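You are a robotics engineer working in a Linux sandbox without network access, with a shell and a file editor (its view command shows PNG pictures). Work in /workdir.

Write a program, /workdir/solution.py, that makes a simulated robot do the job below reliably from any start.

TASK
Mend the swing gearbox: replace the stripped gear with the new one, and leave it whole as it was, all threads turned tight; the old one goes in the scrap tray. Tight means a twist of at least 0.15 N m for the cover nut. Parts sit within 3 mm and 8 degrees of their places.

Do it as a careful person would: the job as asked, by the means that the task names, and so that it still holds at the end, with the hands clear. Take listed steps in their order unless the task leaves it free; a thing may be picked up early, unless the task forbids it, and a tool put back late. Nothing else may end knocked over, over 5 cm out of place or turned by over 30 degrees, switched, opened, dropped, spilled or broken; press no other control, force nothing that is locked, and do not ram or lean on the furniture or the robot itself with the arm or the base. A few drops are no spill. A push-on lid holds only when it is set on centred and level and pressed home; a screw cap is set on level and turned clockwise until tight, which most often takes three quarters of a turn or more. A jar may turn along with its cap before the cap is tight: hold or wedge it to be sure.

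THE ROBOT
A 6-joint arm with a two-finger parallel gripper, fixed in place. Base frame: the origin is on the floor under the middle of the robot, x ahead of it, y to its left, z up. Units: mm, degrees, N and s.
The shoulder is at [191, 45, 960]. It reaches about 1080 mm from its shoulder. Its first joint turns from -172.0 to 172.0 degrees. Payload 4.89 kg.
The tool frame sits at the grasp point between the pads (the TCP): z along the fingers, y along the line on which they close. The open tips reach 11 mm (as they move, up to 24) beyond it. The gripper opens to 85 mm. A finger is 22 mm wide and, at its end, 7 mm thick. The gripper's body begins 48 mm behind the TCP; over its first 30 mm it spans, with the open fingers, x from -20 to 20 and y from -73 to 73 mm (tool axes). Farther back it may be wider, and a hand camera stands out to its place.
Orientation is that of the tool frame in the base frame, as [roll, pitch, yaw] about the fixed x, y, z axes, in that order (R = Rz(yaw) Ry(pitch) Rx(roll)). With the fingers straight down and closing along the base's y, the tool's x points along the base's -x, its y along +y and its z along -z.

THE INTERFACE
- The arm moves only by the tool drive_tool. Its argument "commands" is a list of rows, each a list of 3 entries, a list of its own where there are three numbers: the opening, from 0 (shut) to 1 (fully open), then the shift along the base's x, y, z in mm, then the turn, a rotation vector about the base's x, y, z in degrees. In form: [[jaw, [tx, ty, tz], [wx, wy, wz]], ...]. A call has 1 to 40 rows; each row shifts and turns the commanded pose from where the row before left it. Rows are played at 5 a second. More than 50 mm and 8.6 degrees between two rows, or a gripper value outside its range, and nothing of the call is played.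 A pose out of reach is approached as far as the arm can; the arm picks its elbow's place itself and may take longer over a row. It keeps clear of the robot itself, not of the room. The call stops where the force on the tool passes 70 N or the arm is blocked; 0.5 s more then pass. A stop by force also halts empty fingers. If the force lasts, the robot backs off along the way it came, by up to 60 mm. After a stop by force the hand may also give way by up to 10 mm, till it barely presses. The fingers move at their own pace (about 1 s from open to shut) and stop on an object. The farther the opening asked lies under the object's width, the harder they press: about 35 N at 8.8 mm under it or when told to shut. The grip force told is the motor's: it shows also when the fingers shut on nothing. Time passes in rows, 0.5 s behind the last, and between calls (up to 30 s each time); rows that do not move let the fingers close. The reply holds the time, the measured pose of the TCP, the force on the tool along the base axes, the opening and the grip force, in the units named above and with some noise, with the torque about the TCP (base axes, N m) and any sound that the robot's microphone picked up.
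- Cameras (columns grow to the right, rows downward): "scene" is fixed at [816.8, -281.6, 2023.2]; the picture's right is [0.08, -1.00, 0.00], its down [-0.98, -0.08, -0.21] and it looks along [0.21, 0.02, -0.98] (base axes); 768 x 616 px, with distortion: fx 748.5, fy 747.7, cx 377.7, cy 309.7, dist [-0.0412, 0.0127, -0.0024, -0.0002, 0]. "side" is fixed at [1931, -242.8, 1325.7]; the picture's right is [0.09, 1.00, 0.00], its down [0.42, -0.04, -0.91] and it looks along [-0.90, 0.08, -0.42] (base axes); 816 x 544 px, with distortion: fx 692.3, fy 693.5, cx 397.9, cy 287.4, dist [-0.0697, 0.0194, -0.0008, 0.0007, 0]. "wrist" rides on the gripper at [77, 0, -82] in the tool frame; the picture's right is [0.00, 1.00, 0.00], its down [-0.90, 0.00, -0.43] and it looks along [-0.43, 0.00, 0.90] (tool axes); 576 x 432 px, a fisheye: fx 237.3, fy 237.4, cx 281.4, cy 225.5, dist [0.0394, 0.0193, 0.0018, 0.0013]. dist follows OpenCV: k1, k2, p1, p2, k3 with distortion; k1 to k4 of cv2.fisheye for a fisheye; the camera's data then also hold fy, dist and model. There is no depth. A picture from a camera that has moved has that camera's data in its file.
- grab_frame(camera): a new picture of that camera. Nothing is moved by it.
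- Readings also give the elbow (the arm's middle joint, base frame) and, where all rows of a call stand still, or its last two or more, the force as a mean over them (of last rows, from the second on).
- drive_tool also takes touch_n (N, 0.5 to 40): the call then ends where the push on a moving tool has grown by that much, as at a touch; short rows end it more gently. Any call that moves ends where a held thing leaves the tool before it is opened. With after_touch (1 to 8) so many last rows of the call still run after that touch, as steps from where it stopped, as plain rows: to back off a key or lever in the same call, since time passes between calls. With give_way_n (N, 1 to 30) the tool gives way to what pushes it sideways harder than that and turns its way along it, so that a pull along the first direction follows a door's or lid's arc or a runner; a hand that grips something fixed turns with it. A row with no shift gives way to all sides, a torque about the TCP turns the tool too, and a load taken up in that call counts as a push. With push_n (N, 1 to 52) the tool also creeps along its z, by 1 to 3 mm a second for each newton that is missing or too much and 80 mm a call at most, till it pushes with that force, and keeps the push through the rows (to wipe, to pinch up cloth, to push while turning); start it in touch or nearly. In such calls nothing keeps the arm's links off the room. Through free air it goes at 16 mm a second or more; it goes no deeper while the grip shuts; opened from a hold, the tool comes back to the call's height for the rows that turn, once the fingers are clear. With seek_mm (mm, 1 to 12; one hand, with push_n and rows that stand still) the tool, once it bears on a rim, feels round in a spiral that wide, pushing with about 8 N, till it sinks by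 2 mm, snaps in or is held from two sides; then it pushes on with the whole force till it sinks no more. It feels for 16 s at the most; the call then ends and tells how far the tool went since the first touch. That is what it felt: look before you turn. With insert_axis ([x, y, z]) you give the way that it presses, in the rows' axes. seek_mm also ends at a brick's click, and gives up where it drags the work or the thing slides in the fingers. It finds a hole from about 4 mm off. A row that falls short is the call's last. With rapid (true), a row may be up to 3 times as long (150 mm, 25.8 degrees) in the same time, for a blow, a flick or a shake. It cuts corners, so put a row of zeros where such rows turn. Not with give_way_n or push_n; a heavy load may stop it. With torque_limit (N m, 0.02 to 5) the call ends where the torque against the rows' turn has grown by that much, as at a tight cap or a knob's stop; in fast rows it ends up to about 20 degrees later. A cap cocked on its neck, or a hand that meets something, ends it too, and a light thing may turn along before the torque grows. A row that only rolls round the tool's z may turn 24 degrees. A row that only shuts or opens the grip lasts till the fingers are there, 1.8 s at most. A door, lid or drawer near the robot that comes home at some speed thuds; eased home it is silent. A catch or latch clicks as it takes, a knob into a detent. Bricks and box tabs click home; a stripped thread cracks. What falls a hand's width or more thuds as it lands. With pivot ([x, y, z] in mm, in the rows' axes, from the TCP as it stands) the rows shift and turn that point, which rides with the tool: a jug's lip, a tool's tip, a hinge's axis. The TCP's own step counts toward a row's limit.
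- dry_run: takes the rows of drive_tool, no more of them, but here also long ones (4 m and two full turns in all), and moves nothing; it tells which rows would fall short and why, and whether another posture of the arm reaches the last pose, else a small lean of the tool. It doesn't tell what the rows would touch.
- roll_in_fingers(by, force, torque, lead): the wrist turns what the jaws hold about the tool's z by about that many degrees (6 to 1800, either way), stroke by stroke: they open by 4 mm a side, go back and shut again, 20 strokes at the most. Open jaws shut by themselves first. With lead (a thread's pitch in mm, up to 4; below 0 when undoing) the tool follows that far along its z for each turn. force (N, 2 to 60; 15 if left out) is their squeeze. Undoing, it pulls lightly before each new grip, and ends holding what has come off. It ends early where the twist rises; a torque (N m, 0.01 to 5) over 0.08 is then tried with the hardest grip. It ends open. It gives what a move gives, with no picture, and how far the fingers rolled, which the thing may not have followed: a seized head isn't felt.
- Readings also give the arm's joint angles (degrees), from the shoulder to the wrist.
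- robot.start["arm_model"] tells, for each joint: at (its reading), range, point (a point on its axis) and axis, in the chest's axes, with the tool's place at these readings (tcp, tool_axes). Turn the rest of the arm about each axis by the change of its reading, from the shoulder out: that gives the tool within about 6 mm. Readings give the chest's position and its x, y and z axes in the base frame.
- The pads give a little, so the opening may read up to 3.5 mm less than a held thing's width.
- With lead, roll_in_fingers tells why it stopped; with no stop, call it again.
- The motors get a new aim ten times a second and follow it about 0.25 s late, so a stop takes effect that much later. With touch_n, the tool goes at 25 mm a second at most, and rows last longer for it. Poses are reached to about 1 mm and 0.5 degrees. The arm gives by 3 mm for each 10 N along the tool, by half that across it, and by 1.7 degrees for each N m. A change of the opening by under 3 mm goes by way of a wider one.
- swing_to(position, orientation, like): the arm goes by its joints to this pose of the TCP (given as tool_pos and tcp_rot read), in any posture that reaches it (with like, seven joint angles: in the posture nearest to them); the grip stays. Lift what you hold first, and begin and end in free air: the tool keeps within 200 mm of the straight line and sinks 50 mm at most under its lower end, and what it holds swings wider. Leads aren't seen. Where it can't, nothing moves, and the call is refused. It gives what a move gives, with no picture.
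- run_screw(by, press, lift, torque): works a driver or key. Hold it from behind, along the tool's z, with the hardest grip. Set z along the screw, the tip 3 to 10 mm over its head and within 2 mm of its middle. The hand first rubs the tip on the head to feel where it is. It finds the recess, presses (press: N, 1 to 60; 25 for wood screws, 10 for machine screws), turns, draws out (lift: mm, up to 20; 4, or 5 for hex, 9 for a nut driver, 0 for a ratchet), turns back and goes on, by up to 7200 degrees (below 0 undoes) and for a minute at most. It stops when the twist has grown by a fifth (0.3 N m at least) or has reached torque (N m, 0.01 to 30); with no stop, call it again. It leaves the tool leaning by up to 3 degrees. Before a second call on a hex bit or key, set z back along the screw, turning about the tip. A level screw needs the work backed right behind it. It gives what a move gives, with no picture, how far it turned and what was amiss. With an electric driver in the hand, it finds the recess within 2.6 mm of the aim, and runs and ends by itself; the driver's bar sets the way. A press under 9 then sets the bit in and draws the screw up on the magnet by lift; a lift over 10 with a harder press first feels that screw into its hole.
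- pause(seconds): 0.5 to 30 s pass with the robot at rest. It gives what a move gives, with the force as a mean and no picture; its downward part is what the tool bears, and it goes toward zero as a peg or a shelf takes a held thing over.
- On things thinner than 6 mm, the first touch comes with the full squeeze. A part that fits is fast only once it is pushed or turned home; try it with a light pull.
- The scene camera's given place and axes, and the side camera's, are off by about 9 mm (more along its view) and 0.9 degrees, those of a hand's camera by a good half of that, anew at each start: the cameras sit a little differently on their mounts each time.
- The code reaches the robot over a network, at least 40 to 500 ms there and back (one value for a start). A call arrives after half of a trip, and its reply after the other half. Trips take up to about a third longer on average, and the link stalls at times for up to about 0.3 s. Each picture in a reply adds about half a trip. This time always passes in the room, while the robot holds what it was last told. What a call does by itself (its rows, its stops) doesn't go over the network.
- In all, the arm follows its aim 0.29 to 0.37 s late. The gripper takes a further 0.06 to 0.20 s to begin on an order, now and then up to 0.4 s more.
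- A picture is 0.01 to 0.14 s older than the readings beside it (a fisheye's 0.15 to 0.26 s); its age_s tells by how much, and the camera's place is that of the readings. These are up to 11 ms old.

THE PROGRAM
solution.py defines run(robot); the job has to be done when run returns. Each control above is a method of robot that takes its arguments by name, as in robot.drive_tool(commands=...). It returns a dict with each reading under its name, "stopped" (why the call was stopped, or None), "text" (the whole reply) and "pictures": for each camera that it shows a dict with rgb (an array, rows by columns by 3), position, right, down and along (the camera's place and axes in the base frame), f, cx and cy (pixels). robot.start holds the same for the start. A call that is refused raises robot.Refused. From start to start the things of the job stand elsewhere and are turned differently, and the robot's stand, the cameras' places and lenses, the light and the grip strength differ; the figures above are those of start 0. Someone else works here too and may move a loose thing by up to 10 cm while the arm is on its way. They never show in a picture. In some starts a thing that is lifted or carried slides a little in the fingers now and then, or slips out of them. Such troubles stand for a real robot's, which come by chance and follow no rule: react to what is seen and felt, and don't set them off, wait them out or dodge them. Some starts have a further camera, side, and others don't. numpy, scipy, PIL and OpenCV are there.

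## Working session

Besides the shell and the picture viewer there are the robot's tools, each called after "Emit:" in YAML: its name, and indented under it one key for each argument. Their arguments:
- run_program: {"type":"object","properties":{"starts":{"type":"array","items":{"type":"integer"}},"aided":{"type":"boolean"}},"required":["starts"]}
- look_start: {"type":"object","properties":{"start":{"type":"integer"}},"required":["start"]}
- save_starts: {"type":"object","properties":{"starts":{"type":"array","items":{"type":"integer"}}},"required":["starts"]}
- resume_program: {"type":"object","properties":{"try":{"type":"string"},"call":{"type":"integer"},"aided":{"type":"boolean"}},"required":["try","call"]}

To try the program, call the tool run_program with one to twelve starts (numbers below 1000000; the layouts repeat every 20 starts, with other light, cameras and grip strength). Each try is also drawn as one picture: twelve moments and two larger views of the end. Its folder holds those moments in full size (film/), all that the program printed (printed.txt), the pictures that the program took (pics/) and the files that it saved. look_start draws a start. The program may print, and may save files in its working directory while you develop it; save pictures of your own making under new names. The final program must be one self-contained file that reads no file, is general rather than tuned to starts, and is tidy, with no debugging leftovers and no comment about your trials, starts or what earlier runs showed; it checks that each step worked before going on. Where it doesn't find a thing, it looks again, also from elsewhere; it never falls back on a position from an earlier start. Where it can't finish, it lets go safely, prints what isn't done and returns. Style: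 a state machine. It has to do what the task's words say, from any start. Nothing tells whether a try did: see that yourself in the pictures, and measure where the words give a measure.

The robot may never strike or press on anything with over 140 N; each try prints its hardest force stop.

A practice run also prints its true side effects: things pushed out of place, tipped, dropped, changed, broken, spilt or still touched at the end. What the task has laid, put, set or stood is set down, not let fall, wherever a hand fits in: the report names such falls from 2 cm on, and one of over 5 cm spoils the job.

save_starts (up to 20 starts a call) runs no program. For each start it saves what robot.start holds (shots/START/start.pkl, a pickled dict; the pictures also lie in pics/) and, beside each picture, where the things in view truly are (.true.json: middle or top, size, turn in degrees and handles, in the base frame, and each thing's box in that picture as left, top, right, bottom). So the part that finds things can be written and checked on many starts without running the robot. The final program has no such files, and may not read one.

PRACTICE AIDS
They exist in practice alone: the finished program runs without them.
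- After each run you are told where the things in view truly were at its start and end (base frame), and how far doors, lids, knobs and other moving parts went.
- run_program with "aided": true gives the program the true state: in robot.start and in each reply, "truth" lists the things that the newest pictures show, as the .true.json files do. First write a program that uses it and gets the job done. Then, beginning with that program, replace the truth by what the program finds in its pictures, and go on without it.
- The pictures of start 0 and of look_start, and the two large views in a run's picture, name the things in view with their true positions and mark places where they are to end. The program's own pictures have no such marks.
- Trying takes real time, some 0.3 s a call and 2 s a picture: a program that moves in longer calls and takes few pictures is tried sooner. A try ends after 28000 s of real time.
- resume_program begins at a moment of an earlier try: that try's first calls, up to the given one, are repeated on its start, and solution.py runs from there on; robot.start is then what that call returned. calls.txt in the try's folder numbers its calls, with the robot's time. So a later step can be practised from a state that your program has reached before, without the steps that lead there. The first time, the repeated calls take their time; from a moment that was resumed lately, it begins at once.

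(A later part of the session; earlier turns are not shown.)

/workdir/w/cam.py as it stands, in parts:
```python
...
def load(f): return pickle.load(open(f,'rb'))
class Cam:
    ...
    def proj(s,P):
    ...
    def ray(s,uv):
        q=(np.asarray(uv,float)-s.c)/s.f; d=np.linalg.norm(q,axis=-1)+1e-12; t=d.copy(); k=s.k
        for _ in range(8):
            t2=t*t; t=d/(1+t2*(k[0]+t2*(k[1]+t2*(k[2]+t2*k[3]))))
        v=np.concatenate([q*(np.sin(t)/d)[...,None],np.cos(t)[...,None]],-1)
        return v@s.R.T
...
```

Emit:
run_program:
  starts: [0,3,9,10,11,13,17,18]
  aided: true

```text
start 0: the program ran to its end; ended at 64 s after 51 calls; force stops 0; side effects: none; picture: runs/012_start0/film.png
truly, at the start (base frame, mm): new gear middle [804.0, -396.0, 774.0], turned -167.0 degrees; gearbox cover middle [828.0, -212.0, 828.0], turned 45.0 degrees; cover nut middle [858.0, -182.0, 837.0], turned 45.0 degrees; swing knob middle [809.0, -231.0, 855.0], turned 45.0 degrees; scrap top [932.0, -127.0, 764.0], turned 118.0 degrees
truly, at the end (base frame, mm): new gear middle [804.0, -396.0, 774.0], turned -167.0 degrees; gearbox cover middle [828.0, -212.0, 828.0], turned 45.0 degrees; cover nut middle [858.0, -182.0, 837.0], turned 45.0 degrees; swing knob middle [809.0, -231.0, 855.0], turned 45.0 degrees; scrap top [932.0, -127.0, 764.0], turned 118.0 degrees; wire brush middle [810.0, -60.0, 780.0], turned -138.0 degrees; scrap tray middle [932.0, -127.0, 771.0], turned 118.0 degrees; paint brush middle [792.0, 14.0, 768.0], turned -127.0 degrees; insulating tape middle [601.0, -134.0, 769.0], turned -135.0 degrees; woven basket middle [620.0, 52.0, 809.0], turned -135.0 degrees; steel mesh middle [728.0, 191.0, 762.0], turned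 -135.0 degrees; fan canopy middle [871.0, 214.0, 785.0], turned -135.0 degrees; tare key middle [1017.0, 174.0, 781.0], slid to -0.0 (shut 0.0, open 2.0)
truly, parts that move: tare key slides from 0 (shut) to 2 (open) mm: -0 at the start, -0 to -0 on the way, -0 at the end
ean force: [0.19, 0.04, -0.01]']
v2 t 10.3 p [ 20.7  10.8 917. ] rot [-179.9, -0.1, -45.0] F [0.4, 0.4, 1.1] T [0.0, -0.01, 0.0] op 85.2 0.2 ['mean force: [0.38, 0.35, -0.32]']
v3 t 13.3 p [ 19.2  -1.  913.7] rot [179.6, -19.9, -89.9] F [-1.1, -1.0, 1.0] T [0.01, -0.03, -0.05] op 85.2 0.0 ['mean force: [-0.48, -0.17, 0.17]']
v4 t 16.3 p [ 30.6  -0.2 915.1] rot [-159.8, 0.0, -134.9] F [0.5, -0.3, -0.1] T [0.02, 0.01, 0.01] op 85.2 0.1 ['mean force: [0.25, 0.34, 0.0]']
v5 t 18.6 p [ 30.7   0.7 900.4] rot [-179.7, -0.1, -134.9] F [-1.0, 1.0, 0.6] T [0.02, 0.0, 0.0] op 85.2 0.1 ['mean force: [-0.19, 0.3, -0.19]']
v6 t 20.8 p [ 29.6  -0.5 914.9] rot [159.7, -0.2, -135.1] F [-0.4, -0.2, -1.3] T [-0.02, 0.05, 0.01] op 85.2 0.1 ['mean force: [-0.72, 0.68, 0.91]']
v7 t 23.8 p [ 19.9   0.8 925.1] rot [-179.9, 20.3, -180.0] F [-0.3, -0.5, -0.6] T [0.01, 0.02, -0.01] op 85.2 0.1 ['mean force: [-0.03, -0.18, 0.26]']
v8 t 26.7 p [ 19.9   0.3 914.6] rot [-179.9, -0.1, 135.0] F [0.1, 0.1, 0.6] T [0.01, 0.01, 0.0] op 85.2 0.2 ['mean force: [-0.26, 0.41, 0.1]']
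v9 t 30.7 p [  9.8  -0.1 915.3] rot [-179.8, -0.1, 45.1] F [-0.2, 0.4, -0.3] T [0.01, 0.0, -0.02] op 85.2 0.0 ['mean force: [0.25, 0.35, -0.14]']
v10 t 34.8 p [ 20.5 -59.8 989.6] rot [179.7, 0.2, 134.9] F [-0.2, 0.1, 0.4] T [0.0, 0.03, -0.01] op 85.2 0.0 ['mean force: [-0.05, -0.01, 0.01]']
   truth wire brush [121.6 120.2 780. ] [266.0, 30.0, 40.0] yaw -183.0 tilt 0 [760.0, 800.0]
   truth insulating tape [-78.5 215.7 769. ] [62.0, 62.0, 19.0] yaw -180.0 tilt 0 [760.0, 779.0]
   truth scrap tray [160.5 -13.4 771. ] [100.0, 80.0, 22.0] yaw 73.0 tilt 0 [760.0, 782.0]
   truth new gear [-120.2 -113.1  774. ] [43.0, 43.0, 29.0] yaw -212.0 tilt 0 [760.0, 789.0]
(0, 0, 0) [ 829.9 -211.7  898.8] [179.7, 0.0, -135.0]
(0, 0, 0) [ 829.9 -211.7  898.8] [179.7, 0.0, -135.0]
(0.5, 0, 0) [ 829.9 -211.7  898.9] [179.7, 0.0, -135.0]
(0.5, 0, 0) [ 830.9 -210.9  899.9] [179.7, 0.0, -134.9]
(-0.5, 0, 0) [ 830.  -210.9  899.8] [179.7, 0.0, -135.0]
(0, 0.5, 0) [ 829.7 -209.8  899.9] [179.7, 0.0, -134.9]
(0, -0.5, 0) [ 829.1 -210.5  899.6] [179.7, 0.0, -135.0]
(0, 0, -2) [ 829.3 -210.5  897.6] [179.7, 0.0, -135.0]
(0, 0, -2) [ 830.4 -210.2  895.6] [179.7, 0.0, -135.0]
(0, 0, 2) [ 830.3 -210.4  897.9] [179.7, 0.0, -134.9]
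(0, 0, 10) [ 831.  -209.6  907.6] [179.7, 0.0, -135.0]
(0, 0, -10) [ 830.  -210.8  897.3] [179.7, 0.0, -135.0]
(5, 0, 0) [ 835.4 -210.3  897.4] [179.7, 0.0, -134.9]
(-5, 0, 0) [ 830.2 -209.9  897.4] [179.7, 0.0, -135.0]

start 3: the program ran to its end; ended at 34 s after 23 calls; force stops 0; side effects: none; picture: runs/012_start3/film.png
truly, at the start (base frame, mm): new gear middle [346.0, -638.0, 774.0], turned 161.0 degrees; gearbox cover middle [386.0, -535.0, 828.0], turned 0.0 degrees; cover nut middle [428.0, -535.0, 837.0], turned 0.0 degrees; swing knob middle [359.0, -535.0, 855.0], turned 0.0 degrees; scrap top [537.0, -560.0, 764.0], turned 3.0 degrees; insulating tape middle [280.0, -320.0, 769.0], turned 180.0 degrees; wire brush middle [480.0, -415.0, 780.0], turned 177.0 degrees
truly, at the end (base frame, mm): new gear middle [346.0, -638.0, 774.0], turned 161.0 degrees; gearbox cover middle [386.0, -535.0, 828.0], turned 0.0 degrees; cover nut middle [428.0, -535.0, 837.0], turned 0.0 degrees; swing knob middle [359.0, -535.0, 855.0], turned 0.0 degrees; scrap top [537.0, -560.0, 764.0], turned 3.0 degrees; wire brush middle [480.0, -415.0, 780.0], turned 177.0 degrees; scrap tray middle [537.0, -560.0, 771.0], turned 3.0 degrees; paint brush middle [520.0, -350.0, 768.0], turned -172.0 degrees; insulating tape middle [280.0, -320.0, 769.0], turned 180.0 degrees; woven basket middle [425.0, -202.0, 809.0], turned 180.0 degrees; steel mesh middle [600.0, -180.0, 762.0], turned 180.0 degrees; fan canopy middle [717.0, -265.0, 785.0], turned -180.0 degrees; tare key middle [792.0, -396.0, 781.0], slid to -0.0 (shut 0.0, open 2.0)
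truly, parts that move: tare key slides from 0 (shut) to 2 (open) mm: -0 at the start, -0 to -0 on the way, -0 at the end
v0 t 2.6 p [  19.   -30.  1000.5] rot [-180.0, 0.0, -180.0] F [0.5, -0.1, 0.3] T [0.0, 0.02, 0.02] op 85.1 0.1 ['mean force: [0.45, -0.24, 0.05]']
v1 t 6.3 p [ 20.8 -30.5 989.2] rot [179.9, 0.1, -90.1] F [-0.2, -0.4, -0.1] T [0.03, 0.0, -0.01] op 85.1 0.1 ['mean force: [0.1, 0.03, -0.1]']
v2 t 8.2 p [ 21.1  12.6 915.4] rot [179.9, 0.1, -90.2] F [0.4, 0.6, 1.1] T [0.0, -0.02, -0.01] op 85.1 0.1 ['mean force: [-0.24, -0.28, -0.18]']
v3 t 10.9 p [ 18.4  -2.  914.5] rot [-179.9, -20.3, -134.6] F [-0.6, -0.3, -0.4] T [-0.02, 0.03, 0.01] op 85.1 0.1 ['mean force: [-0.04, 0.04, 0.23]']
v4 t 13.5 p [ 30.2   0.2 915. ] rot [-160.1, 0.0, -179.9] F [-0.5, -0.4, -1.0] T [0.0, 0.0, -0.02] op 85.1 0.1 ['mean force: [-0.16, -0.37, 0.3]']
v5 t 15.4 p [ 29.9  -0.8 900.6] rot [-179.8, 0.2, -180.0] F [-0.2, 0.1, 0.2] T [0.02, -0.03, -0.05] op 85.1 0.1 ['mean force: [0.07, 0.3, -0.28]']
v6 t 17.3 p [ 30.2   1.5 916.1] rot [159.7, -0.2, 180.0] F [-0.1, -0.5, 0.2] T [0.02, 0.03, -0.02] op 85.1 0.0 ['mean force: [-0.18, 0.95, 0.52]']
v7 t 19.9 p [ 20.5  -1.1 924.2] rot [-180.0, 20.2, 134.8] F [-0.1, 0.3, -0.1] T [0.0, -0.05, 0.0] op 85.1 0.1 ['mean force: [0.21, -0.22, 0.29]']
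v8 t 22.6 p [ 19.8   0.5 914.8] rot [-179.8, 0.0, 90.2] F [0.2, -0.4, -0.6] T [0.0, 0.04, -0.01] op 85.1 0.0 ['mean force: [-0.37, 0.45, -0.32]']
v9 t 26.3 p [  9.9   0.3 915.5] rot [-180.0, -0.2, 0.0] F [-0.3, 1.0, -0.1] T [0.01, 0.02, -0.02] op 85.1 0.1 ['mean force: [-0.12, -0.06, -0.15]']
v10 t 29.9 p [ 19.  -59.6 988.8] rot [179.9, -0.1, 89.9] F [0.1, -0.8, 0.5] T [0.04, 0.0, 0.01] op 85.1 0.1 ['mean force: [-0.13, -0.27, -0.2]']
   truth wire brush [121. 120. 780.] [266.0, 30.0, 40.0] yaw 177.0 tilt 0 [760.0, 800.0]
   truth insulating tape [-79. 215. 769.] [62.0, 62.0, 19.0] yaw 180.0 tilt 0 [760.0, 779.0]
   truth scrap tray [178. -25. 771.] [100.0, 80.0, 22.0] yaw 3.0 tilt 0 [760.0, 782.0]
   truth new gear [ -13. -103.  774.] [43.0, 43.0, 29.0] yaw 161.0 tilt 0 [760.0, 789.0]

start 9: the program ran to its end; ended at 37 s after 23 calls; force stops 0; side effects: none; picture: runs/012_start9/film.png
truly, at the start (base frame, mm): new gear middle [809.0, -317.0, 774.0], turned -150.0 degrees; clutch spindle middle [738.0, -231.0, 829.0], turned 45.0 degrees; gearbox cover middle [757.0, -212.0, 828.0], turned 45.0 degrees; cover nut middle [787.0, -182.0, 837.0], turned 45.0 degrees; swing knob middle [738.0, -231.0, 855.0], turned 45.0 degrees; scrap top [849.0, -114.0, 764.0], turned -146.0 degrees; woven basket middle [549.0, 52.0, 809.0], turned -135.0 degrees; insulating tape middle [530.0, -134.0, 769.0], turned -135.0 degrees; wire brush middle [739.0, -60.0, 780.0], turned -138.0 degrees; paint brush middle [721.0, 14.0, 768.0], turned -127.0 degrees; cream fan top cover middle [332.0, 75.0, 817.0], turned -65.0 degrees; cream fan stator middle [332.0, 75.0, 837.0], turned -65.0 degrees; steel mesh middle [658.0, 191.0, 762.0], turned -135.0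 degrees; cream fan bottom cover middle [332.0, 75.0, 778.0], turned -65.0 degrees; winding wire spool middle [562.0, 300.0, 787.0], turned -135.0 degrees; steel bush middle [435.0, 258.0, 770.0], turned -135.0 degrees
truly, at the end (base frame, mm): new gear middle [809.0, -317.0, 774.0], turned -150.0 degrees; clutch spindle middle [738.0, -231.0, 829.0], turned 45.0 degrees; gearbox cover middle [757.0, -212.0, 828.0], turned 45.0 degrees; cover nut middle [787.0, -182.0, 837.0], turned 45.0 degrees; swing knob middle [738.0, -231.0, 855.0], turned 45.0 degrees; scrap top [849.0, -114.0, 764.0], turned -146.0 degrees; wire brush middle [739.0, -60.0, 780.0], turned -138.0 degrees; scrap tray middle [849.0, -114.0, 771.0], turned -146.0 degrees; paint brush middle [721.0, 14.0, 768.0], turned -127.0 degrees; insulating tape middle [530.0, -134.0, 769.0], turned -135.0 degrees; woven basket middle [549.0, 52.0, 809.0], turned -135.0 degrees; gearbox leaflet middle [1093.0, 60.0, 892.0], turned 49.0 degrees; steel mesh middle [658.0, 191.0, 762.0], turned -135.0 degrees; fan canopy middle [800.0, 214.0, 785.0], turned -135.0 degrees; tare key middle [946.0, 174.0, 781.0], slid to -0.0 (shut 0.0, open 2.0)
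truly, parts that move: tare key slides from 0 (shut) to 2 (open) mm: -0 at the start, -0 to -0 on the way, -0 at the end
v0 t 3.0 p [ 17.7 -32.5 997.7] rot [-179.9, -0.2, -135.1] F [-0.1, -0.3, 0.0] T [0.02, 0.01, 0.02] op 85.3 0.1 ['mean force: [0.7, -0.78, -0.28]']
v1 t 7.0 p [ 23.  -27.5 992.7] rot [179.7, 0.2, -45.0] F [-0.2, -0.6, -1.0] T [0.0, 0.01, -0.01] op 85.3 0.0 ['mean force: [-0.21, -0.13, -0.08]']
v2 t 9.2 p [ 19.7   8.  912.1] rot [-179.8, 0.2, -45.0] F [-0.3, -0.3, 0.8] T [-0.03, -0.03, -0.03] op 85.3 0.0 ['mean force: [-0.14, -0.15, -0.54]']
v3 t 12.1 p [ 19.8   2.3 917.9] rot [-179.9, -20.0, -90.1] F [-1.3, -0.3, -0.8] T [-0.01, 0.02, 0.0] op 85.3 0.1 ['mean force: [-0.22, -0.24, 0.17]']
v4 t 15.1 p [ 30.8  -1.  915.3] rot [-160.3, 0.0, -134.9] F [-1.2, -0.4, 0.4] T [0.0, 0.0, 0.0] op 85.3 0.0 ['mean force: [0.25, 0.42, 0.07]']
v5 t 17.2 p [ 29.8  -0.1 900.1] rot [-179.8, -0.4, -134.7] F [-0.2, 0.3, -0.4] T [0.06, -0.01, 0.02] op 85.3 0.1 ['mean force: [-0.21, 0.5, -0.53]']
v6 t 19.4 p [ 29.5   0.1 915.6] rot [160.0, -0.2, -135.2] F [0.7, 0.5, -0.1] T [0.0, -0.02, 0.0] op 85.3 0.1 ['mean force: [-0.38, 0.43, 0.57]']
v7 t 22.4 p [ 19.5   0.4 924. ] rot [-180.0, 20.3, -179.9] F [-0.4, -0.2, 0.6] T [-0.01, -0.02, -0.04] op 85.3 0.0 ['mean force: [0.15, -0.2, 0.01]']
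v8 t 25.4 p [ 20.8   0.8 914.2] rot [-179.9, -0.1, 135.2] F [0.4, 0.1, 0.4] T [0.01, 0.02, 0.03] op 85.3 0.0 ['mean force: [-0.27, 0.12, -0.03]']
v9 t 29.3 p [  9.3  -0.8 915.4] rot [-179.9, -0.1, 44.7] F [0.0, -0.6, -0.5] T [-0.01, -0.03, -0.06] op 85.3 0.1 ['mean force: [-0.09, 0.05, -0.11]']
v10 t 33.3 p [ 19.9 -59.2 990.8] rot [179.7, 0.1, 134.9] F [0.6, 0.5, 0.0] T [0.0, 0.04, -0.03] op 85.3 0.1 ['mean force: [-0.12, 0.17, 0.22]']
   truth gearbox leaflet [456.8 -45.3 892. ] [420.0, 193.0, 265.0] yaw 4.0 tilt 0 [760.0, 1025.0]
   truth wire brush [121.6 120.2 780. ] [266.0, 30.0, 40.0] yaw -183.0 tilt 0 [760.0, 800.0]
   truth insulating tape [-78.5 215.7 769. ] [62.0, 62.0, 19.0] yaw -180.0 tilt 0 [760.0, 779.0]
   truth scrap tray [161.2   4.2 771. ] [100.0, 80.0, 22.0] yaw -191.0 tilt 0 [760.0, 782.0]
   truth new gear [ -10.6 -111.   774. ] [43.0, 43.0, 29.0] yaw -195.0 tilt 0 [760.0, 789.0]

start 10: the program ran to its end; ended at 37 s after 23 calls; force stops 0; side effects: none; picture: runs/012_start10/film.png
truly, at the start (base frame, mm): new gear middle [784.0, -296.0, 774.0], turned -168.0 degrees; gearbox cover middle [792.0, -106.0, 828.0], turned 45.0 degrees; cover nut middle [822.0, -76.0, 837.0], turned 45.0 degrees; swing knob middle [773.0, -125.0, 855.0], turned 45.0 degrees; scrap top [884.0, -165.0, 764.0], turned 140.0 degrees; insulating tape middle [566.0, -28.0, 769.0], turned -135.0 degrees; woven basket middle [585.0, 158.0, 809.0], turned -135.0 degrees; wire brush middle [774.0, 46.0, 780.0], turned -138.0 degrees; cream fan top cover middle [368.0, 181.0, 817.0], turned -65.0 degrees; paint brush middle [757.0, 120.0, 768.0], turned -127.0 degrees; cream fan stator middle [368.0, 181.0, 837.0], turned -65.0 degrees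; cream fan bottom cover middle [368.0, 181.0, 778.0], turned -65.0 degrees
truly, at the end (base frame, mm): new gear middle [784.0, -296.0, 774.0], turned -168.0 degrees; gearbox cover middle [792.0, -106.0, 828.0], turned 45.0 degrees; cover nut middle [822.0, -76.0, 837.0], turned 45.0 degrees; swing knob middle [773.0, -125.0, 855.0], turned 45.0 degrees; scrap top [884.0, -165.0, 764.0], turned 140.0 degrees; scrap tray middle [884.0, -165.0, 771.0], turned 140.0 degrees; wire brush middle [774.0, 46.0, 780.0], turned -138.0 degrees; paint brush middle [757.0, 120.0, 768.0], turned -127.0 degrees; insulating tape middle [566.0, -28.0, 769.0], turned -135.0 degrees; woven basket middle [585.0, 158.0, 809.0], turned -135.0 degrees; steel mesh middle [693.0, 297.0, 762.0], turned -135.0 degrees; fan canopy middle [836.0, 320.0, 785.0], turned -135.0 degrees; tare key middle [982.0, 280.0, 781.0], slid to -0.0 (shut 0.0, open 2.0)
truly, parts that move: tare key slides from 0 (shut) to 2 (open) mm: -0 at the start, -0 to -0 on the way, -0 at the end
v0 t 2.7 p [  19.9  -30.5 1002.2] rot [-179.9, -0.1, -135.0] F [-0.2, 0.4, 0.2] T [0.02, 0.0, -0.02] op 85.3 0.1 ['mean force: [0.9, 0.05, 0.46]']
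v1 t 6.6 p [ 20.4 -30.3 988. ] rot [-180.0, 0.0, -45.0] F [0.0, 0.5, -0.9] T [0.01, 0.0, 0.01] op 85.3 0.1 ['mean force: [0.08, -0.11, 0.01]']
v2 t 8.8 p [ 19.8   9.3 915.7] rot [179.9, 0.0, -45.0] F [0.5, -0.2, 0.0] T [0.0, -0.03, -0.01] op 85.3 0.1 ['mean force: [0.13, 0.06, -0.27]']
v3 t 11.7 p [ 21.    0.4 915.2] rot [-179.7, -19.9, -89.9] F [-0.6, -0.2, 0.3] T [-0.01, -0.01, 0.01] op 85.3 0.1 ['mean force: [0.11, -0.08, 0.1]']
v4 t 14.5 p [ 29.1   0.9 915.2] rot [-160.5, 0.2, -135.1] F [-0.1, -0.4, 0.0] T [0.0, -0.01, 0.03] op 85.3 0.1 ['mean force: [0.29, 0.02, 0.29]']
v5 t 16.6 p [ 29.2  -0.4 899.8] rot [-179.7, -0.2, -135.1] F [1.1, 0.3, 0.9] T [0.0, -0.02, -0.02] op 85.3 0.0 ['mean force: [0.03, 0.35, -0.41]']
v6 t 18.7 p [ 30.4   1.  914.5] rot [160.2, 0.1, -135.0] F [1.2, -0.1, 0.3] T [0.03, 0.0, 0.04] op 85.3 0.1 ['mean force: [-0.31, 0.23, 0.78]']
v7 t 21.6 p [ 19.7   0.  924.8] rot [179.5, 19.9, -179.8] F [0.2, -1.1, 0.3] T [0.02, 0.0, 0.02] op 85.3 0.0 ['mean force: [-0.03, -0.05, 0.33]']
v8 t 24.6 p [ 20.1  -0.4 914.8] rot [-179.5, 0.0, 135.1] F [-0.2, 0.6, 0.2] T [0.02, 0.02, -0.04] op 85.3 0.0 ['mean force: [0.16, 0.13, -0.06]']
v9 t 28.5 p [  9.1  -0.1 915.2] rot [179.8, 0.0, 44.8] F [-0.5, -0.5, -0.3] T [-0.02, -0.05, 0.0] op 85.3 0.1 ['mean force: [0.03, 0.01, -0.15]']
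v10 t 32.6 p [ 20.6 -60.7 989. ] rot [179.7, 0.1, 134.9] F [0.3, 0.7, 0.5] T [0.01, 0.0, 0.0] op 85.3 0.1 ['mean force: [0.13, -0.12, 0.16]']
   truth wire brush [121.6 120.2 780. ] [266.0, 30.0, 40.0] yaw -183.0 tilt 0 [760.0, 800.0]
   truth insulating tape [-77.8 215.  769. ] [62.0, 62.0, 19.0] yaw -180.0 tilt 0 [760.0, 779.0]
   truth scrap tray [  50.2 -106.8  771. ] [100.0, 80.0, 22.0] yaw 95.0 tilt 0 [760.0, 782.0]
   truth new gear [-113.1 -128.7  774. ] [43.0, 43.0, 29.0] yaw -213.0 tilt 0 [760.0, 789.0]

start 11: the program ran to its end; ended at 42 s after 23 calls; force stops 0; side effects: none; picture: runs/012_start11/film.png
truly, at the start (base frame, mm): new gear middle [589.0, 510.0, 774.0], turned 92.0 degrees; gearbox cover middle [635.0, 386.0, 828.0], turned 90.0 degrees; cover nut middle [635.0, 428.0, 837.0], turned 90.0 degrees; swing knob middle [635.0, 358.0, 855.0], turned 90.0 degrees; scrap top [711.0, 490.0, 764.0], turned -56.0 degrees
truly, at the end (base frame, mm): new gear middle [589.0, 510.0, 774.0], turned 92.0 degrees; gearbox cover middle [635.0, 386.0, 828.0], turned 90.0 degrees; cover nut middle [635.0, 428.0, 837.0], turned 90.0 degrees; swing knob middle [635.0, 358.0, 855.0], turned 90.0 degrees; scrap top [711.0, 490.0, 764.0], turned -56.0 degrees; wire brush middle [515.0, 480.0, 780.0], turned -93.0 degrees; scrap tray middle [711.0, 490.0, 771.0], turned -56.0 degrees; paint brush middle [450.0, 520.0, 768.0], turned -82.0 degrees; insulating tape middle [420.0, 280.0, 769.0], turned -90.0 degrees; woven basket middle [302.0, 425.0, 809.0], turned -90.0 degrees; steel mesh middle [280.0, 600.0, 762.0], turned -90.0 degrees; fan canopy middle [365.0, 717.0, 785.0], turned -90.0 degrees; tare key middle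 [496.0, 792.0, 781.0], slid to -0.0 (shut 0.0, open 2.0)
truly, parts that move: tare key slides from 0 (shut) to 2 (open) mm: -0 at the start, -0 to -0 on the way, -0 at the end
v0 t 4.1 p [ 22.4 -26.3 996.9] rot [179.9, -0.2, -90.1] F [-0.4, 0.5, -0.4] T [0.01, -0.01, 0.01] op 85.4 0.0 ['mean force: [0.43, 0.05, 0.17]']
v1 t 8.4 p [ 17.8 -33.2 992.8] rot [179.9, 0.2, 0.0] F [0.2, -0.1, -0.4] T [0.0, -0.01, 0.04] op 85.4 0.0 ['mean force: [0.04, -0.12, 0.25]']
v2 t 10.9 p [ 20.6   8.5 915.7] rot [179.9, 0.2, 0.0] F [-0.5, -0.1, -1.0] T [-0.01, -0.03, 0.04] op 85.4 0.0 ['mean force: [-0.12, 0.13, -0.47]']
v3 t 14.2 p [ 19.2   0.7 913.6] rot [-179.6, -20.4, -44.9] F [-0.4, 0.9, 0.0] T [-0.03, -0.02, -0.03] op 85.4 0.0 ['mean force: [0.11, 0.05, 0.17]']
v4 t 17.5 p [ 28.8  -0.4 916.1] rot [-160.5, 0.2, -89.9] F [0.0, 0.0, 0.3] T [0.0, -0.01, 0.0] op 85.4 0.0 ['mean force: [0.2, 0.12, -0.07]']
v5 t 20.0 p [ 30.5   1.7 899.8] rot [-179.8, 0.2, -89.9] F [0.0, -0.8, 0.3] T [-0.01, 0.0, -0.01] op 85.4 0.0 ['mean force: [-0.41, 0.19, -0.16]']
v6 t 22.4 p [ 30.3   0.1 913.7] rot [160.1, -0.4, -89.8] F [0.3, -0.3, -0.8] T [0.01, 0.0, 0.01] op 85.4 0.1 ['mean force: [-0.65, 0.14, 0.24]']
v7 t 25.8 p [ 18.3  -0.5 925.8] rot [179.8, 20.4, -135.3] F [-0.2, -0.6, 0.4] T [0.02, -0.02, -0.01] op 85.4 0.2 ['mean force: [0.07, -0.3, 0.48]']
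v8 t 29.1 p [ 21.2   0.4 914.8] rot [-180.0, -0.2, -179.8] F [0.0, 0.1, 0.9] T [0.01, 0.0, 0.01] op 85.4 0.1 ['mean force: [-0.28, -0.14, -0.01]']
v9 t 33.4 p [ 10.2  -0.5 915. ] rot [-179.9, -0.2, 89.9] F [-0.5, -0.6, 1.2] T [-0.04, 0.03, 0.01] op 85.4 0.1 ['mean force: [0.07, 0.03, 0.05]']
v10 t 37.7 p [ 18.8 -60.7 990. ] rot [180.0, 0.2, -179.8] F [0.7, 0.0, -1.0] T [-0.02, 0.03, 0.01] op 85.4 0.1 ['mean force: [0.15, 0.16, -0.14]']
   truth wire brush [122. 120. 780.] [266.0, 30.0, 40.0] yaw -183.0 tilt 0 [760.0, 800.0]
   truth insulating tape [-78. 215. 769.] [62.0, 62.0, 19.0] yaw -180.0 tilt 0 [760.0, 779.0]
   truth scrap tray [132. -76. 771.] [100.0, 80.0, 22.0] yaw -146.0 tilt 0 [760.0, 782.0]
   truth new gear [152.  46. 774.] [43.0, 43.0, 29.0] yaw 2.0 tilt 0 [760.0, 789.0]

start 13: the program ran to its end; ended at 38 s after 24 calls; force stops 0; side effects: none; picture: runs/012_start13/film.png
truly, at the start (base frame, mm): new gear middle [958.0, -203.0, 774.0], turned 47.0 degrees; gearbox cover middle [898.0, -141.0, 828.0], turned 45.0 degrees; cover nut middle [928.0, -111.0, 837.0], turned 45.0 degrees; swing knob middle [879.0, -160.0, 855.0], turned 45.0 degrees; scrap top [1023.0, -51.0, 764.0], turned 48.0 degrees
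truly, at the end (base frame, mm): new gear middle [958.0, -203.0, 774.0], turned 47.0 degrees; gearbox cover middle [898.0, -141.0, 828.0], turned 45.0 degrees; cover nut middle [928.0, -111.0, 837.0], turned 45.0 degrees; swing knob middle [879.0, -160.0, 855.0], turned 45.0 degrees; scrap top [1023.0, -51.0, 764.0], turned 48.0 degrees; wire brush middle [880.0, 11.0, 780.0], turned -138.0 degrees; scrap tray middle [1023.0, -51.0, 771.0], turned 48.0 degrees; paint brush middle [863.0, 85.0, 768.0], turned -127.0 degrees; insulating tape middle [672.0, -64.0, 769.0], turned -135.0 degrees; woven basket middle [691.0, 122.0, 809.0], turned -135.0 degrees; steel mesh middle [799.0, 262.0, 762.0], turned -135.0 degrees; fan canopy middle [942.0, 284.0, 785.0], turned -135.0 degrees; tare key middle [1088.0, 245.0, 781.0], slid to -0.0 (shut 0.0, open 2.0)
truly, parts that move: tare key slides from 0 (shut) to 2 (open) mm: -0 at the start, -0 to -0 on the way, -0 at the end
v0 t 4.0 p [  19.4  -32.8 1000. ] rot [179.9, 0.0, -135.2] F [-0.3, 0.1, -0.4] T [-0.02, -0.01, 0.01] op 85.5 0.1 ['mean force: [-0.26, 0.56, 0.69]']
v1 t 7.9 p [ 22.  -27.2 990.2] rot [-179.9, 0.0, -44.8] F [0.5, -0.7, 0.3] T [0.04, -0.04, 0.04] op 85.5 0.1 ['mean force: [-0.08, 0.24, 0.04]']
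v2 t 10.0 p [ 18.2  11.3 915.8] rot [-179.9, 0.0, -44.8] F [0.0, -0.7, -0.2] T [0.0, -0.02, -0.01] op 85.5 0.1 ['mean force: [0.08, 0.01, -0.43]']
v3 t 12.9 p [ 20.9  -1.1 914.7] rot [-180.0, -20.1, -90.3] F [0.2, -0.4, 0.2] T [0.0, -0.02, 0.01] op 85.5 0.1 ['mean force: [-0.37, -0.22, 0.15]']
v4 t 15.8 p [ 29.6  -0.1 915.2] rot [-160.1, 0.1, -134.9] F [0.2, -0.2, 0.4] T [-0.02, 0.0, 0.01] op 85.5 0.0 ['mean force: [-0.04, -0.18, 0.16]']
v5 t 18.0 p [ 29.8   0.1 899.3] rot [-179.8, 0.1, -134.9] F [-0.1, -0.1, 0.6] T [0.03, 0.02, 0.01] op 85.5 0.1 ['mean force: [-0.44, 0.34, 0.05]']
v6 t 19.7 p [ 29.9   0.5 909.4] rot [166.4, 0.1, -135.0] F [0.8, -0.6, 0.4] T [-0.02, -0.02, -0.02] op 85.5 0.1 ['out of reach, approached as far as the arm can: row 3 (row 3: joint 3 at its end (1 is at the shoulder); short']
v7 t 22.6 p [ 18.7   1.8 926.2] rot [-180.0, 19.7, 180.0] F [-0.6, -0.1, -0.1] T [0.0, 0.02, 0.0] op 85.5 0.1 ['mean force: [0.07, -0.06, -0.1]']
v8 t 25.5 p [ 19.3  -0.2 913.3] rot [179.9, 0.4, 134.9] F [-0.7, 0.1, -0.2] T [-0.02, -0.01, -0.02] op 85.5 0.1 ['mean force: [-0.07, 0.05, 0.16]']
v9 t 29.4 p [  9.4  -0.8 915.1] rot [-180.0, -0.3, 45.3] F [1.1, -0.5, 0.3] T [0.0, 0.0, 0.03] op 85.5 0.1 ['mean force: [-0.38, -0.09, -0.16]']
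v10 t 32.9 p [ 17.3 -50.5 980.4] rot [179.6, 0.4, 123.7] F [0.2, -1.1, -0.4] T [-0.01, -0.02, -0.01] op 85.5 0.1 ['out of reach, approached as far as the arm can: row 11 (row 11: joint 3 at its end (1 is at the shoulder); sho']
   truth wire brush [121.6 120.2 780. ] [266.0, 30.0, 40.0] yaw -183.0 tilt 0 [760.0, 800.0]
   truth insulating tape [-78.5 214.3 769. ] [62.0, 62.0, 19.0] yaw -180.0 tilt 0 [760.0, 779.0]
   truth scrap tray [178.9 -24.7 771. ] [100.0, 80.0, 22.0] yaw 3.0 tilt 0 [760.0, 782.0]
   truth new gear [ 25.5 -86.3 774. ] [43.0, 43.0, 29.0] yaw 2.0 tilt 0 [760.0, 789.0]

start 17: the program ran to its end; ended at 38 s after 23 calls; force stops 0; side effects: none; picture: runs/012_start17/film.png
truly, at the start (base frame, mm): new gear middle [784.0, -213.0, 774.0], turned -108.0 degrees; gearbox cover middle [722.0, -106.0, 828.0], turned 45.0 degrees; cover nut middle [752.0, -76.0, 837.0], turned 45.0 degrees; swing knob middle [703.0, -125.0, 855.0], turned 45.0 degrees; scrap top [837.0, -112.0, 764.0], turned -116.0 degrees
truly, at the end (base frame, mm): new gear middle [784.0, -213.0, 774.0], turned -108.0 degrees; gearbox cover middle [722.0, -106.0, 828.0], turned 45.0 degrees; cover nut middle [752.0, -76.0, 837.0], turned 45.0 degrees; swing knob middle [703.0, -125.0, 855.0], turned 45.0 degrees; scrap top [837.0, -112.0, 764.0], turned -116.0 degrees; scrap tray middle [837.0, -112.0, 771.0], turned -116.0 degrees; wire brush middle [704.0, 46.0, 780.0], turned -138.0 degrees; paint brush middle [686.0, 120.0, 768.0], turned -127.0 degrees; insulating tape middle [495.0, -28.0, 769.0], turned -135.0 degrees; woven basket middle [514.0, 158.0, 809.0], turned -135.0 degrees; gearbox leaflet middle [1030.0, 137.0, 892.0],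 turned 48.0 degrees; steel mesh middle [622.0, 297.0, 762.0], turned -135.0 degrees; fan canopy middle [765.0, 320.0, 785.0], turned -135.0 degrees; tare key middle [911.0, 280.0, 781.0], slid to -0.0 (shut 0.0, open 2.0)
truly, parts that move: tare key slides from 0 (shut) to 2 (open) mm: -0 at the start, -0 to -0 on the way, -0 at the end
v0 t 2.8 p [  22.2  -29.1 1000. ] rot [179.9, 0.0, -135.1] F [0.9, -0.1, 0.5] T [-0.02, -0.04, -0.01] op 85.3 0.0 ['mean force: [0.82, 0.56, -0.21]']
v1 t 6.9 p [ 17.7 -31.  990.3] rot [180.0, 0.2, -44.8] F [-1.0, 0.0, -0.5] T [0.01, 0.0, -0.03] op 85.3 0.0 ['mean force: [0.06, 0.01, 0.07]']
v2 t 9.1 p [ 20.8  10.3 915.6] rot [-179.7, -0.3, -44.8] F [0.4, 0.1, -0.2] T [0.04, 0.02, 0.02] op 85.3 0.1 ['mean force: [0.01, 0.16, -0.09]']
v3 t 12.2 p [ 20.2  -0.2 914.9] rot [180.0, -19.7, -90.4] F [0.8, 0.0, 0.4] T [0.03, -0.01, 0.01] op 85.3 0.1 ['mean force: [0.14, -0.35, -0.11]']
v4 t 15.2 p [ 29.3   0.2 915.1] rot [-159.9, -0.2, -134.9] F [-0.8, 0.6, 0.0] T [-0.03, 0.03, 0.02] op 85.3 0.1 ['mean force: [-0.07, -0.15, -0.2]']
v5 t 17.6 p [ 29.8  -0.2 899.4] rot [-180.0, -0.1, -135.2] F [0.1, 0.4, -0.6] T [0.02, 0.0, 0.0] op 85.3 0.1 ['mean force: [-0.55, 0.41, -0.19]']
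v6 t 19.8 p [ 30.4  -0.1 915.5] rot [159.8, 0.2, -134.8] F [-0.2, -0.5, 0.2] T [0.02, 0.0, -0.03] op 85.3 0.1 ['mean force: [-0.52, 0.25, 0.41]']
v7 t 22.9 p [ 19.4   0.4 924.8] rot [180.0, 20.0, -180.0] F [0.0, -0.2, -0.2] T [0.03, -0.02, 0.04] op 85.3 0.0 ['mean force: [0.21, -0.11, 0.11]']
v8 t 25.9 p [ 20.4  -0.2 915.2] rot [180.0, 0.0, 135.0] F [0.0, -0.2, 0.1] T [0.0, 0.01, 0.0] op 85.3 0.0 ['mean force: [-0.26, -0.21, -0.06]']
v9 t 30.0 p [ 10.5  -0.5 915.2] rot [-179.9, 0.0, 44.8] F [0.4, 0.0, 0.5] T [0.0, 0.03, -0.02] op 85.3 0.0 ['mean force: [-0.1, 0.0, -0.29]']
v10 t 34.0 p [ 20.5 -60.1 990.2] rot [179.9, 0.1, 134.9] F [0.8, 0.1, 0.6] T [-0.01, -0.02, 0.01] op 85.3 0.0 ['mean force: [0.04, -0.07, 0.01]']
   truth gearbox leaflet [416.5 -46.  892. ] [420.0, 193.0, 265.0] yaw 3.0 tilt 0 [760.0, 1025.0]
   truth wire brush [121.6 120.2 780. ] [266.0, 30.0, 40.0] yaw -183.0 tilt 0 [760.0, 800.0]
   truth insulating tape [-78.5 215.7 769. ] [62.0, 62.0, 19.0] yaw -180.0 tilt 0 [760.0, 779.0]
   truth scrap tray [103.9 -85.6 771. ] [100.0, 80.0, 22.0] yaw -161.0 tilt 0 [760.0, 782.0]
   truth new gear [  -4.9 -119.5  774. ] [43.0, 43.0, 29.0] yaw -153.0 tilt 0 [760.0, 789.0]

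start 18: the program ran to its end; ended at 38 s after 23 calls; force stops 0; side effects: none; picture: runs/012_start18/film.png
truly, at the start (base frame, mm): new gear middle [877.0, -223.0, 774.0], turned -131.0 degrees; gearbox cover middle [828.0, -141.0, 828.0], turned 45.0 degrees; cover nut middle [858.0, -111.0, 837.0], turned 45.0 degrees; swing knob middle [809.0, -160.0, 855.0], turned 45.0 degrees; scrap top [952.0, -51.0, 764.0], turned 48.0 degrees
truly, at the end (base frame, mm): new gear middle [877.0, -223.0, 774.0], turned -131.0 degrees; gearbox cover middle [828.0, -141.0, 828.0], turned 45.0 degrees; cover nut middle [858.0, -111.0, 837.0], turned 45.0 degrees; swing knob middle [809.0, -160.0, 855.0], turned 45.0 degrees; scrap top [952.0, -51.0, 764.0], turned 48.0 degrees; wire brush middle [810.0, 11.0, 780.0], turned -138.0 degrees; scrap tray middle [952.0, -51.0, 771.0], turned 48.0 degrees; paint brush middle [792.0, 85.0, 768.0], turned -127.0 degrees; insulating tape middle [601.0, -64.0, 769.0], turned -135.0 degrees; woven basket middle [620.0, 122.0, 809.0], turned -135.0 degrees; steel mesh middle [728.0, 262.0, 762.0], turned -135.0 degrees; fan canopy middle [871.0, 284.0, 785.0], turned -135.0 degrees; tare key middle [1017.0, 245.0, 781.0], slid to -0.0 (shut 0.0, open 2.0)
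truly, parts that move: tare key slides from 0 (shut) to 2 (open) mm: -0 at the start, -0 to -0 on the way, -0 at the end
v0 t 3.8 p [ 17.7 -31.3 999.7] rot [179.9, -0.1, -135.3] F [0.2, -0.1, 0.2] T [-0.01, -0.02, -0.02] op 85.2 0.1 ['mean force: [0.32, 0.39, 0.25]']
v1 t 7.8 p [ 21.3 -30.2 989.7] rot [-180.0, 0.2, -44.8] F [0.8, 0.1, -0.9] T [0.0, 0.0, 0.01] op 85.2 0.0 ['mean force: [0.12, -0.01, 0.04]']
v2 t 9.9 p [ 18.6  11.5 915.6] rot [-179.7, -0.2, -44.8] F [-1.3, 0.4, -0.2] T [0.0, 0.0, 0.01] op 85.2 0.0 ['mean force: [-0.09, -0.17, 0.01]']
v3 t 12.9 p [ 21.6  -0.2 914.3] rot [180.0, -19.9, -90.1] F [0.1, -0.2, 0.2] T [-0.02, -0.02, 0.01] op 85.2 0.1 ['mean force: [0.23, -0.14, 0.2]']
v4 t 15.8 p [ 30.4   0.3 915.2] rot [-160.3, 0.1, -135.0] F [-0.1, 0.0, -0.2] T [0.0, -0.01, 0.01] op 85.2 0.0 ['mean force: [0.06, 0.05, -0.05]']
v5 t 17.9 p [ 29.3  -0.4 900.2] rot [-179.9, 0.1, -134.9] F [-0.3, 0.5, -0.1] T [0.02, -0.01, 0.03] op 85.2 0.0 ['mean force: [-0.28, 0.06, 0.25]']
v6 t 20.1 p [ 30.5  -1.3 915. ] rot [159.9, -0.4, -134.9] F [-0.7, 1.0, 0.3] T [-0.02, -0.03, 0.01] op 85.2 0.0 ['mean force: [-0.26, 0.52, 0.74]']
v7 t 23.0 p [ 19.9   2.1 924.8] rot [-179.9, 20.4, -179.9] F [0.5, -0.1, 0.2] T [0.0, 0.0, 0.0] op 85.2 0.0 ['mean force: [-0.08, -0.13, 0.47]']
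v8 t 26.0 p [ 20.   -0.5 915.5] rot [179.9, -0.1, 134.7] F [-1.0, -0.2, 0.1] T [0.0, 0.01, -0.01] op 85.2 0.0 ['mean force: [-0.13, -0.01, -0.09]']
v9 t 29.9 p [ 10.   -0.6 914.9] rot [-179.9, -0.4, 45.4] F [0.1, 0.2, -0.2] T [-0.04, -0.03, 0.0] op 85.2 0.1 ['mean force: [0.18, -0.07, -0.1]']
v10 t 33.9 p [ 19.7 -59.8 989.3] rot [-179.9, 0.3, 134.8] F [-0.1, 0.4, 0.8] T [0.03, 0.02, 0.03] op 85.2 0.1 ['mean force: [-0.24, 0.1, 0.06]']
   truth wire brush [121.6 120.2 780. ] [266.0, 30.0, 40.0] yaw -183.0 tilt 0 [760.0, 800.0]
   truth insulating tape [-79.2 215.  769. ] [62.0, 62.0, 19.0] yaw -180.0 tilt 0 [760.0, 779.0]
   truth scrap tray [178.2 -24.  771. ] [100.0, 80.0, 22.0] yaw 3.0 tilt 0 [760.0, 782.0]
   truth new gear [  3.5 -92.6 774. ] [43.0, 43.0, 29.0] yaw -176.0 tilt 0 [760.0, 789.0]
```

```bash
cd /workdir; ls -d runs/*; ls -l --time-style=full-iso runs/*/printed.txt | tail -8
```

```text
runs/002_start0
runs/003_start0
runs/004_start0
runs/005_start0
runs/006_start0
runs/007_start0
runs/008_start0
runs/009_start0
runs/010_start0
runs/011_start0
runs/012_start0
runs/012_start10
runs/012_start11
runs/012_start13
runs/012_start17
runs/012_start18
runs/012_start3
runs/012_start9
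-rw-r--r-- 1 agent agent 2755 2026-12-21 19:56:40.229967893 +0000 runs/012_start0/printed.txt
-rw-r--r-- 1 agent agent 1977 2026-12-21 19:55:53.790563678 +0000 runs/012_start10/printed.txt
-rw-r--r-- 1 agent agent 1963 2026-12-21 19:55:21.533971997 +0000 runs/012_start11/printed.txt
-rw-r--r-- 1 agent agent 2145 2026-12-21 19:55:54.298433474 +0000 runs/012_start13/printed.txt
-rw-r--r-- 1 agent agent 2080 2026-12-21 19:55:19.849972085 +0000 runs/012_start17/printed.txt
-rw-r--r-- 1 agent agent 1978 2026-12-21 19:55:18.013693654 +0000 runs/012_start18/printed.txt
-rw-r--r-- 1 agent agent 1970 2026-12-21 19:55:54.669970269 +0000 runs/012_start3/printed.txt
-rw-r--r-- 1 agent agent 2095 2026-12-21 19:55:19.277972115 +0000 runs/012_start9/printed.txt
```

```bash
cd /workdir; cat > w/wser.py <<'E'
import sys; sys.path.insert(0,'w')
from cam import *
fs=sorted(glob.glob('runs/012_start0/snap_w*.pkl')); S=[load(f) for f in fs]
m=np.array([2.28,0.84,-17.53,-0.51,0.49,0.04])
C=[Cam(s['pic'],m) for s in S]
g=[cv2.cvtColor(c.rgb,cv2.COLOR_RGB2GRAY) for c in C]
# planar patches at known heights -> track
mask=np.zeros_like(g[0]); mask[10:250,60:520]=255
p0=cv2.goodFeaturesToTrack(g[0],400,0.01,6,mask=mask)
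T=[p0[:,0]]; ok=np.ones(len(p0),bool)
for im in g[1:]:
    p,st,e=cv2.calcOpticalFlowPyrLK(g[0],im,p0,None,winSize=(11,11)); b,_,_=cv2.calcOpticalFlowPyrLK(im,g[0],p,None,winSize=(11,11))
    ok&=(st[:,0]>0)&(np.linalg.norm(b-p0,axis=2)[:,0]<0.15); T.append(p[:,0])
T=np.array(T)[:,ok]; print(T.shape)
r0=C[0].ray(T[0]); P0=C[0].p.copy(); R0=C[0].R.copy(); pos=[c.p.copy() for c in C]; RR=[c.R.copy() for c in C]
n=len(C); N=T.shape[1]
def res(x):
    d=x[6*(n-1):]; X=P0+r0*(1/d*100)[:,None]; o=[]
    for i in range(1,n):
        c=C[i]; c.p=pos[i]+x[6*i-6:6*i-3]; c.R=Rot.from_rotvec(x[6*i-3:6*i],degrees=True).as_matrix()@RR[i]
        o.append((c.proj(X)-T[i]).ravel()/0.1)
    return np.r_[np.concatenate(o),x[:6*(n-1)]/0.7]
r=least_squares(res,np.r_[np.zeros(6*(n-1)),100/((780-P0[2])/r0[:,2])],loss='soft_l1',max_nfev=30)
print('med',np.median(abs(r.fun))*0.1)
for i in range(1,n):
    print(i,'vis',pos[i]+r.x[6*i-6:6*i-3]-P0,'cam',pos[i]-P0,'tool',S[i]['p']-S[0]['p'],'visrot',Rot.from_matrix(Rot.from_rotvec(r.x[6*i-3:6*i],degrees=True).as_matrix()@RR[i]@R0.T).as_rotvec(degrees=True),'camrot',Rot.from_matrix(RR[i]@R0.T).as_rotvec(degrees=True))
E
python3 w/wser.py
```

```text
(14, 85, 2)
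med 0.05692131630279107
1 vis [ 0.  0. -0.] cam [0. 0. 0.] tool [0. 0. 0.] visrot [ 0.  0. -0.] camrot [0. 0. 0.]
2 vis [-0.01  0.01  0.07] cam [0.  0.  0.1] tool [0.  0.  0.1] visrot [-0.01 -0.   -0.  ] camrot [0. 0. 0.]
3 vis [1.07 1.22 1.23] cam [1.1 1.2 1.3] tool [1.  0.8 1.1] visrot [-0.02  0.01  0.01] camrot [0.01 0.   0.02]
4 vis [-0.11  1.02  1.16] cam [-0.1   0.99  1.2 ] tool [0.1 0.8 1. ] visrot [-0.   -0.01  0.  ] camrot [ 0.01 -0.01  0.01]
5 vis [-0.1   2.1   1.01] cam [-0.1  2.1  1. ] tool [-0.2  1.9  1.1] visrot [0.01 0.01 0.02] camrot [ 0.01  0.01 -0.  ]
6 vis [-0.79  1.59  0.91] cam [-0.8  1.6  0.9] tool [-0.8  1.2  0.8] visrot [-0.02  0.    0.02] camrot [0.01 0.01 0.01]
7 vis [-0.99  1.6  -1.12] cam [-1.   1.6 -1.1] tool [-0.6  1.2 -1.2] visrot [-0.02 -0.03  0.01] camrot [0.   0.01 0.01]
8 vis [ 0.3   1.62 -3.24] cam [ 0.3  1.6 -3.2] tool [ 0.5  1.5 -3.2] visrot [-0.01 -0.    0.02] camrot [ 0.01  0.01 -0.  ]
9 vis [ 0.3   1.71 -1.19] cam [ 0.3  1.7 -1.2] tool [ 0.4  1.3 -0.9] visrot [0.   0.01 0.02] camrot [0.   0.01 0.01]
10 vis [1.03 2.28 8.71] cam [1.01 2.3  8.6 ] tool [1.1 2.1 8.8] visrot [ 0.04  0.04 -0.01] camrot [0.01 0.02 0.01]
11 vis [ 0.01  1.4  -1.22] cam [ 0.01  1.4  -1.2 ] tool [ 0.1  0.9 -1.5] visrot [-0.05  0.02  0.01] camrot [-0.01  0.03  0.02]
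12 vis [ 5.12  1.6  -1.4 ] cam [ 5.1  1.6 -1.4] tool [ 5.5  1.4 -1.4] visrot [ 0.02 -0.02  0.  ] camrot [-0.    0.    0.02]
13 vis [ 0.31  2.31 -1.4 ] cam [ 0.3  2.3 -1.4] tool [ 0.3  1.8 -1.4] visrot [-0.02  0.    0.02] camrot [0.01 0.01 0.01]
```

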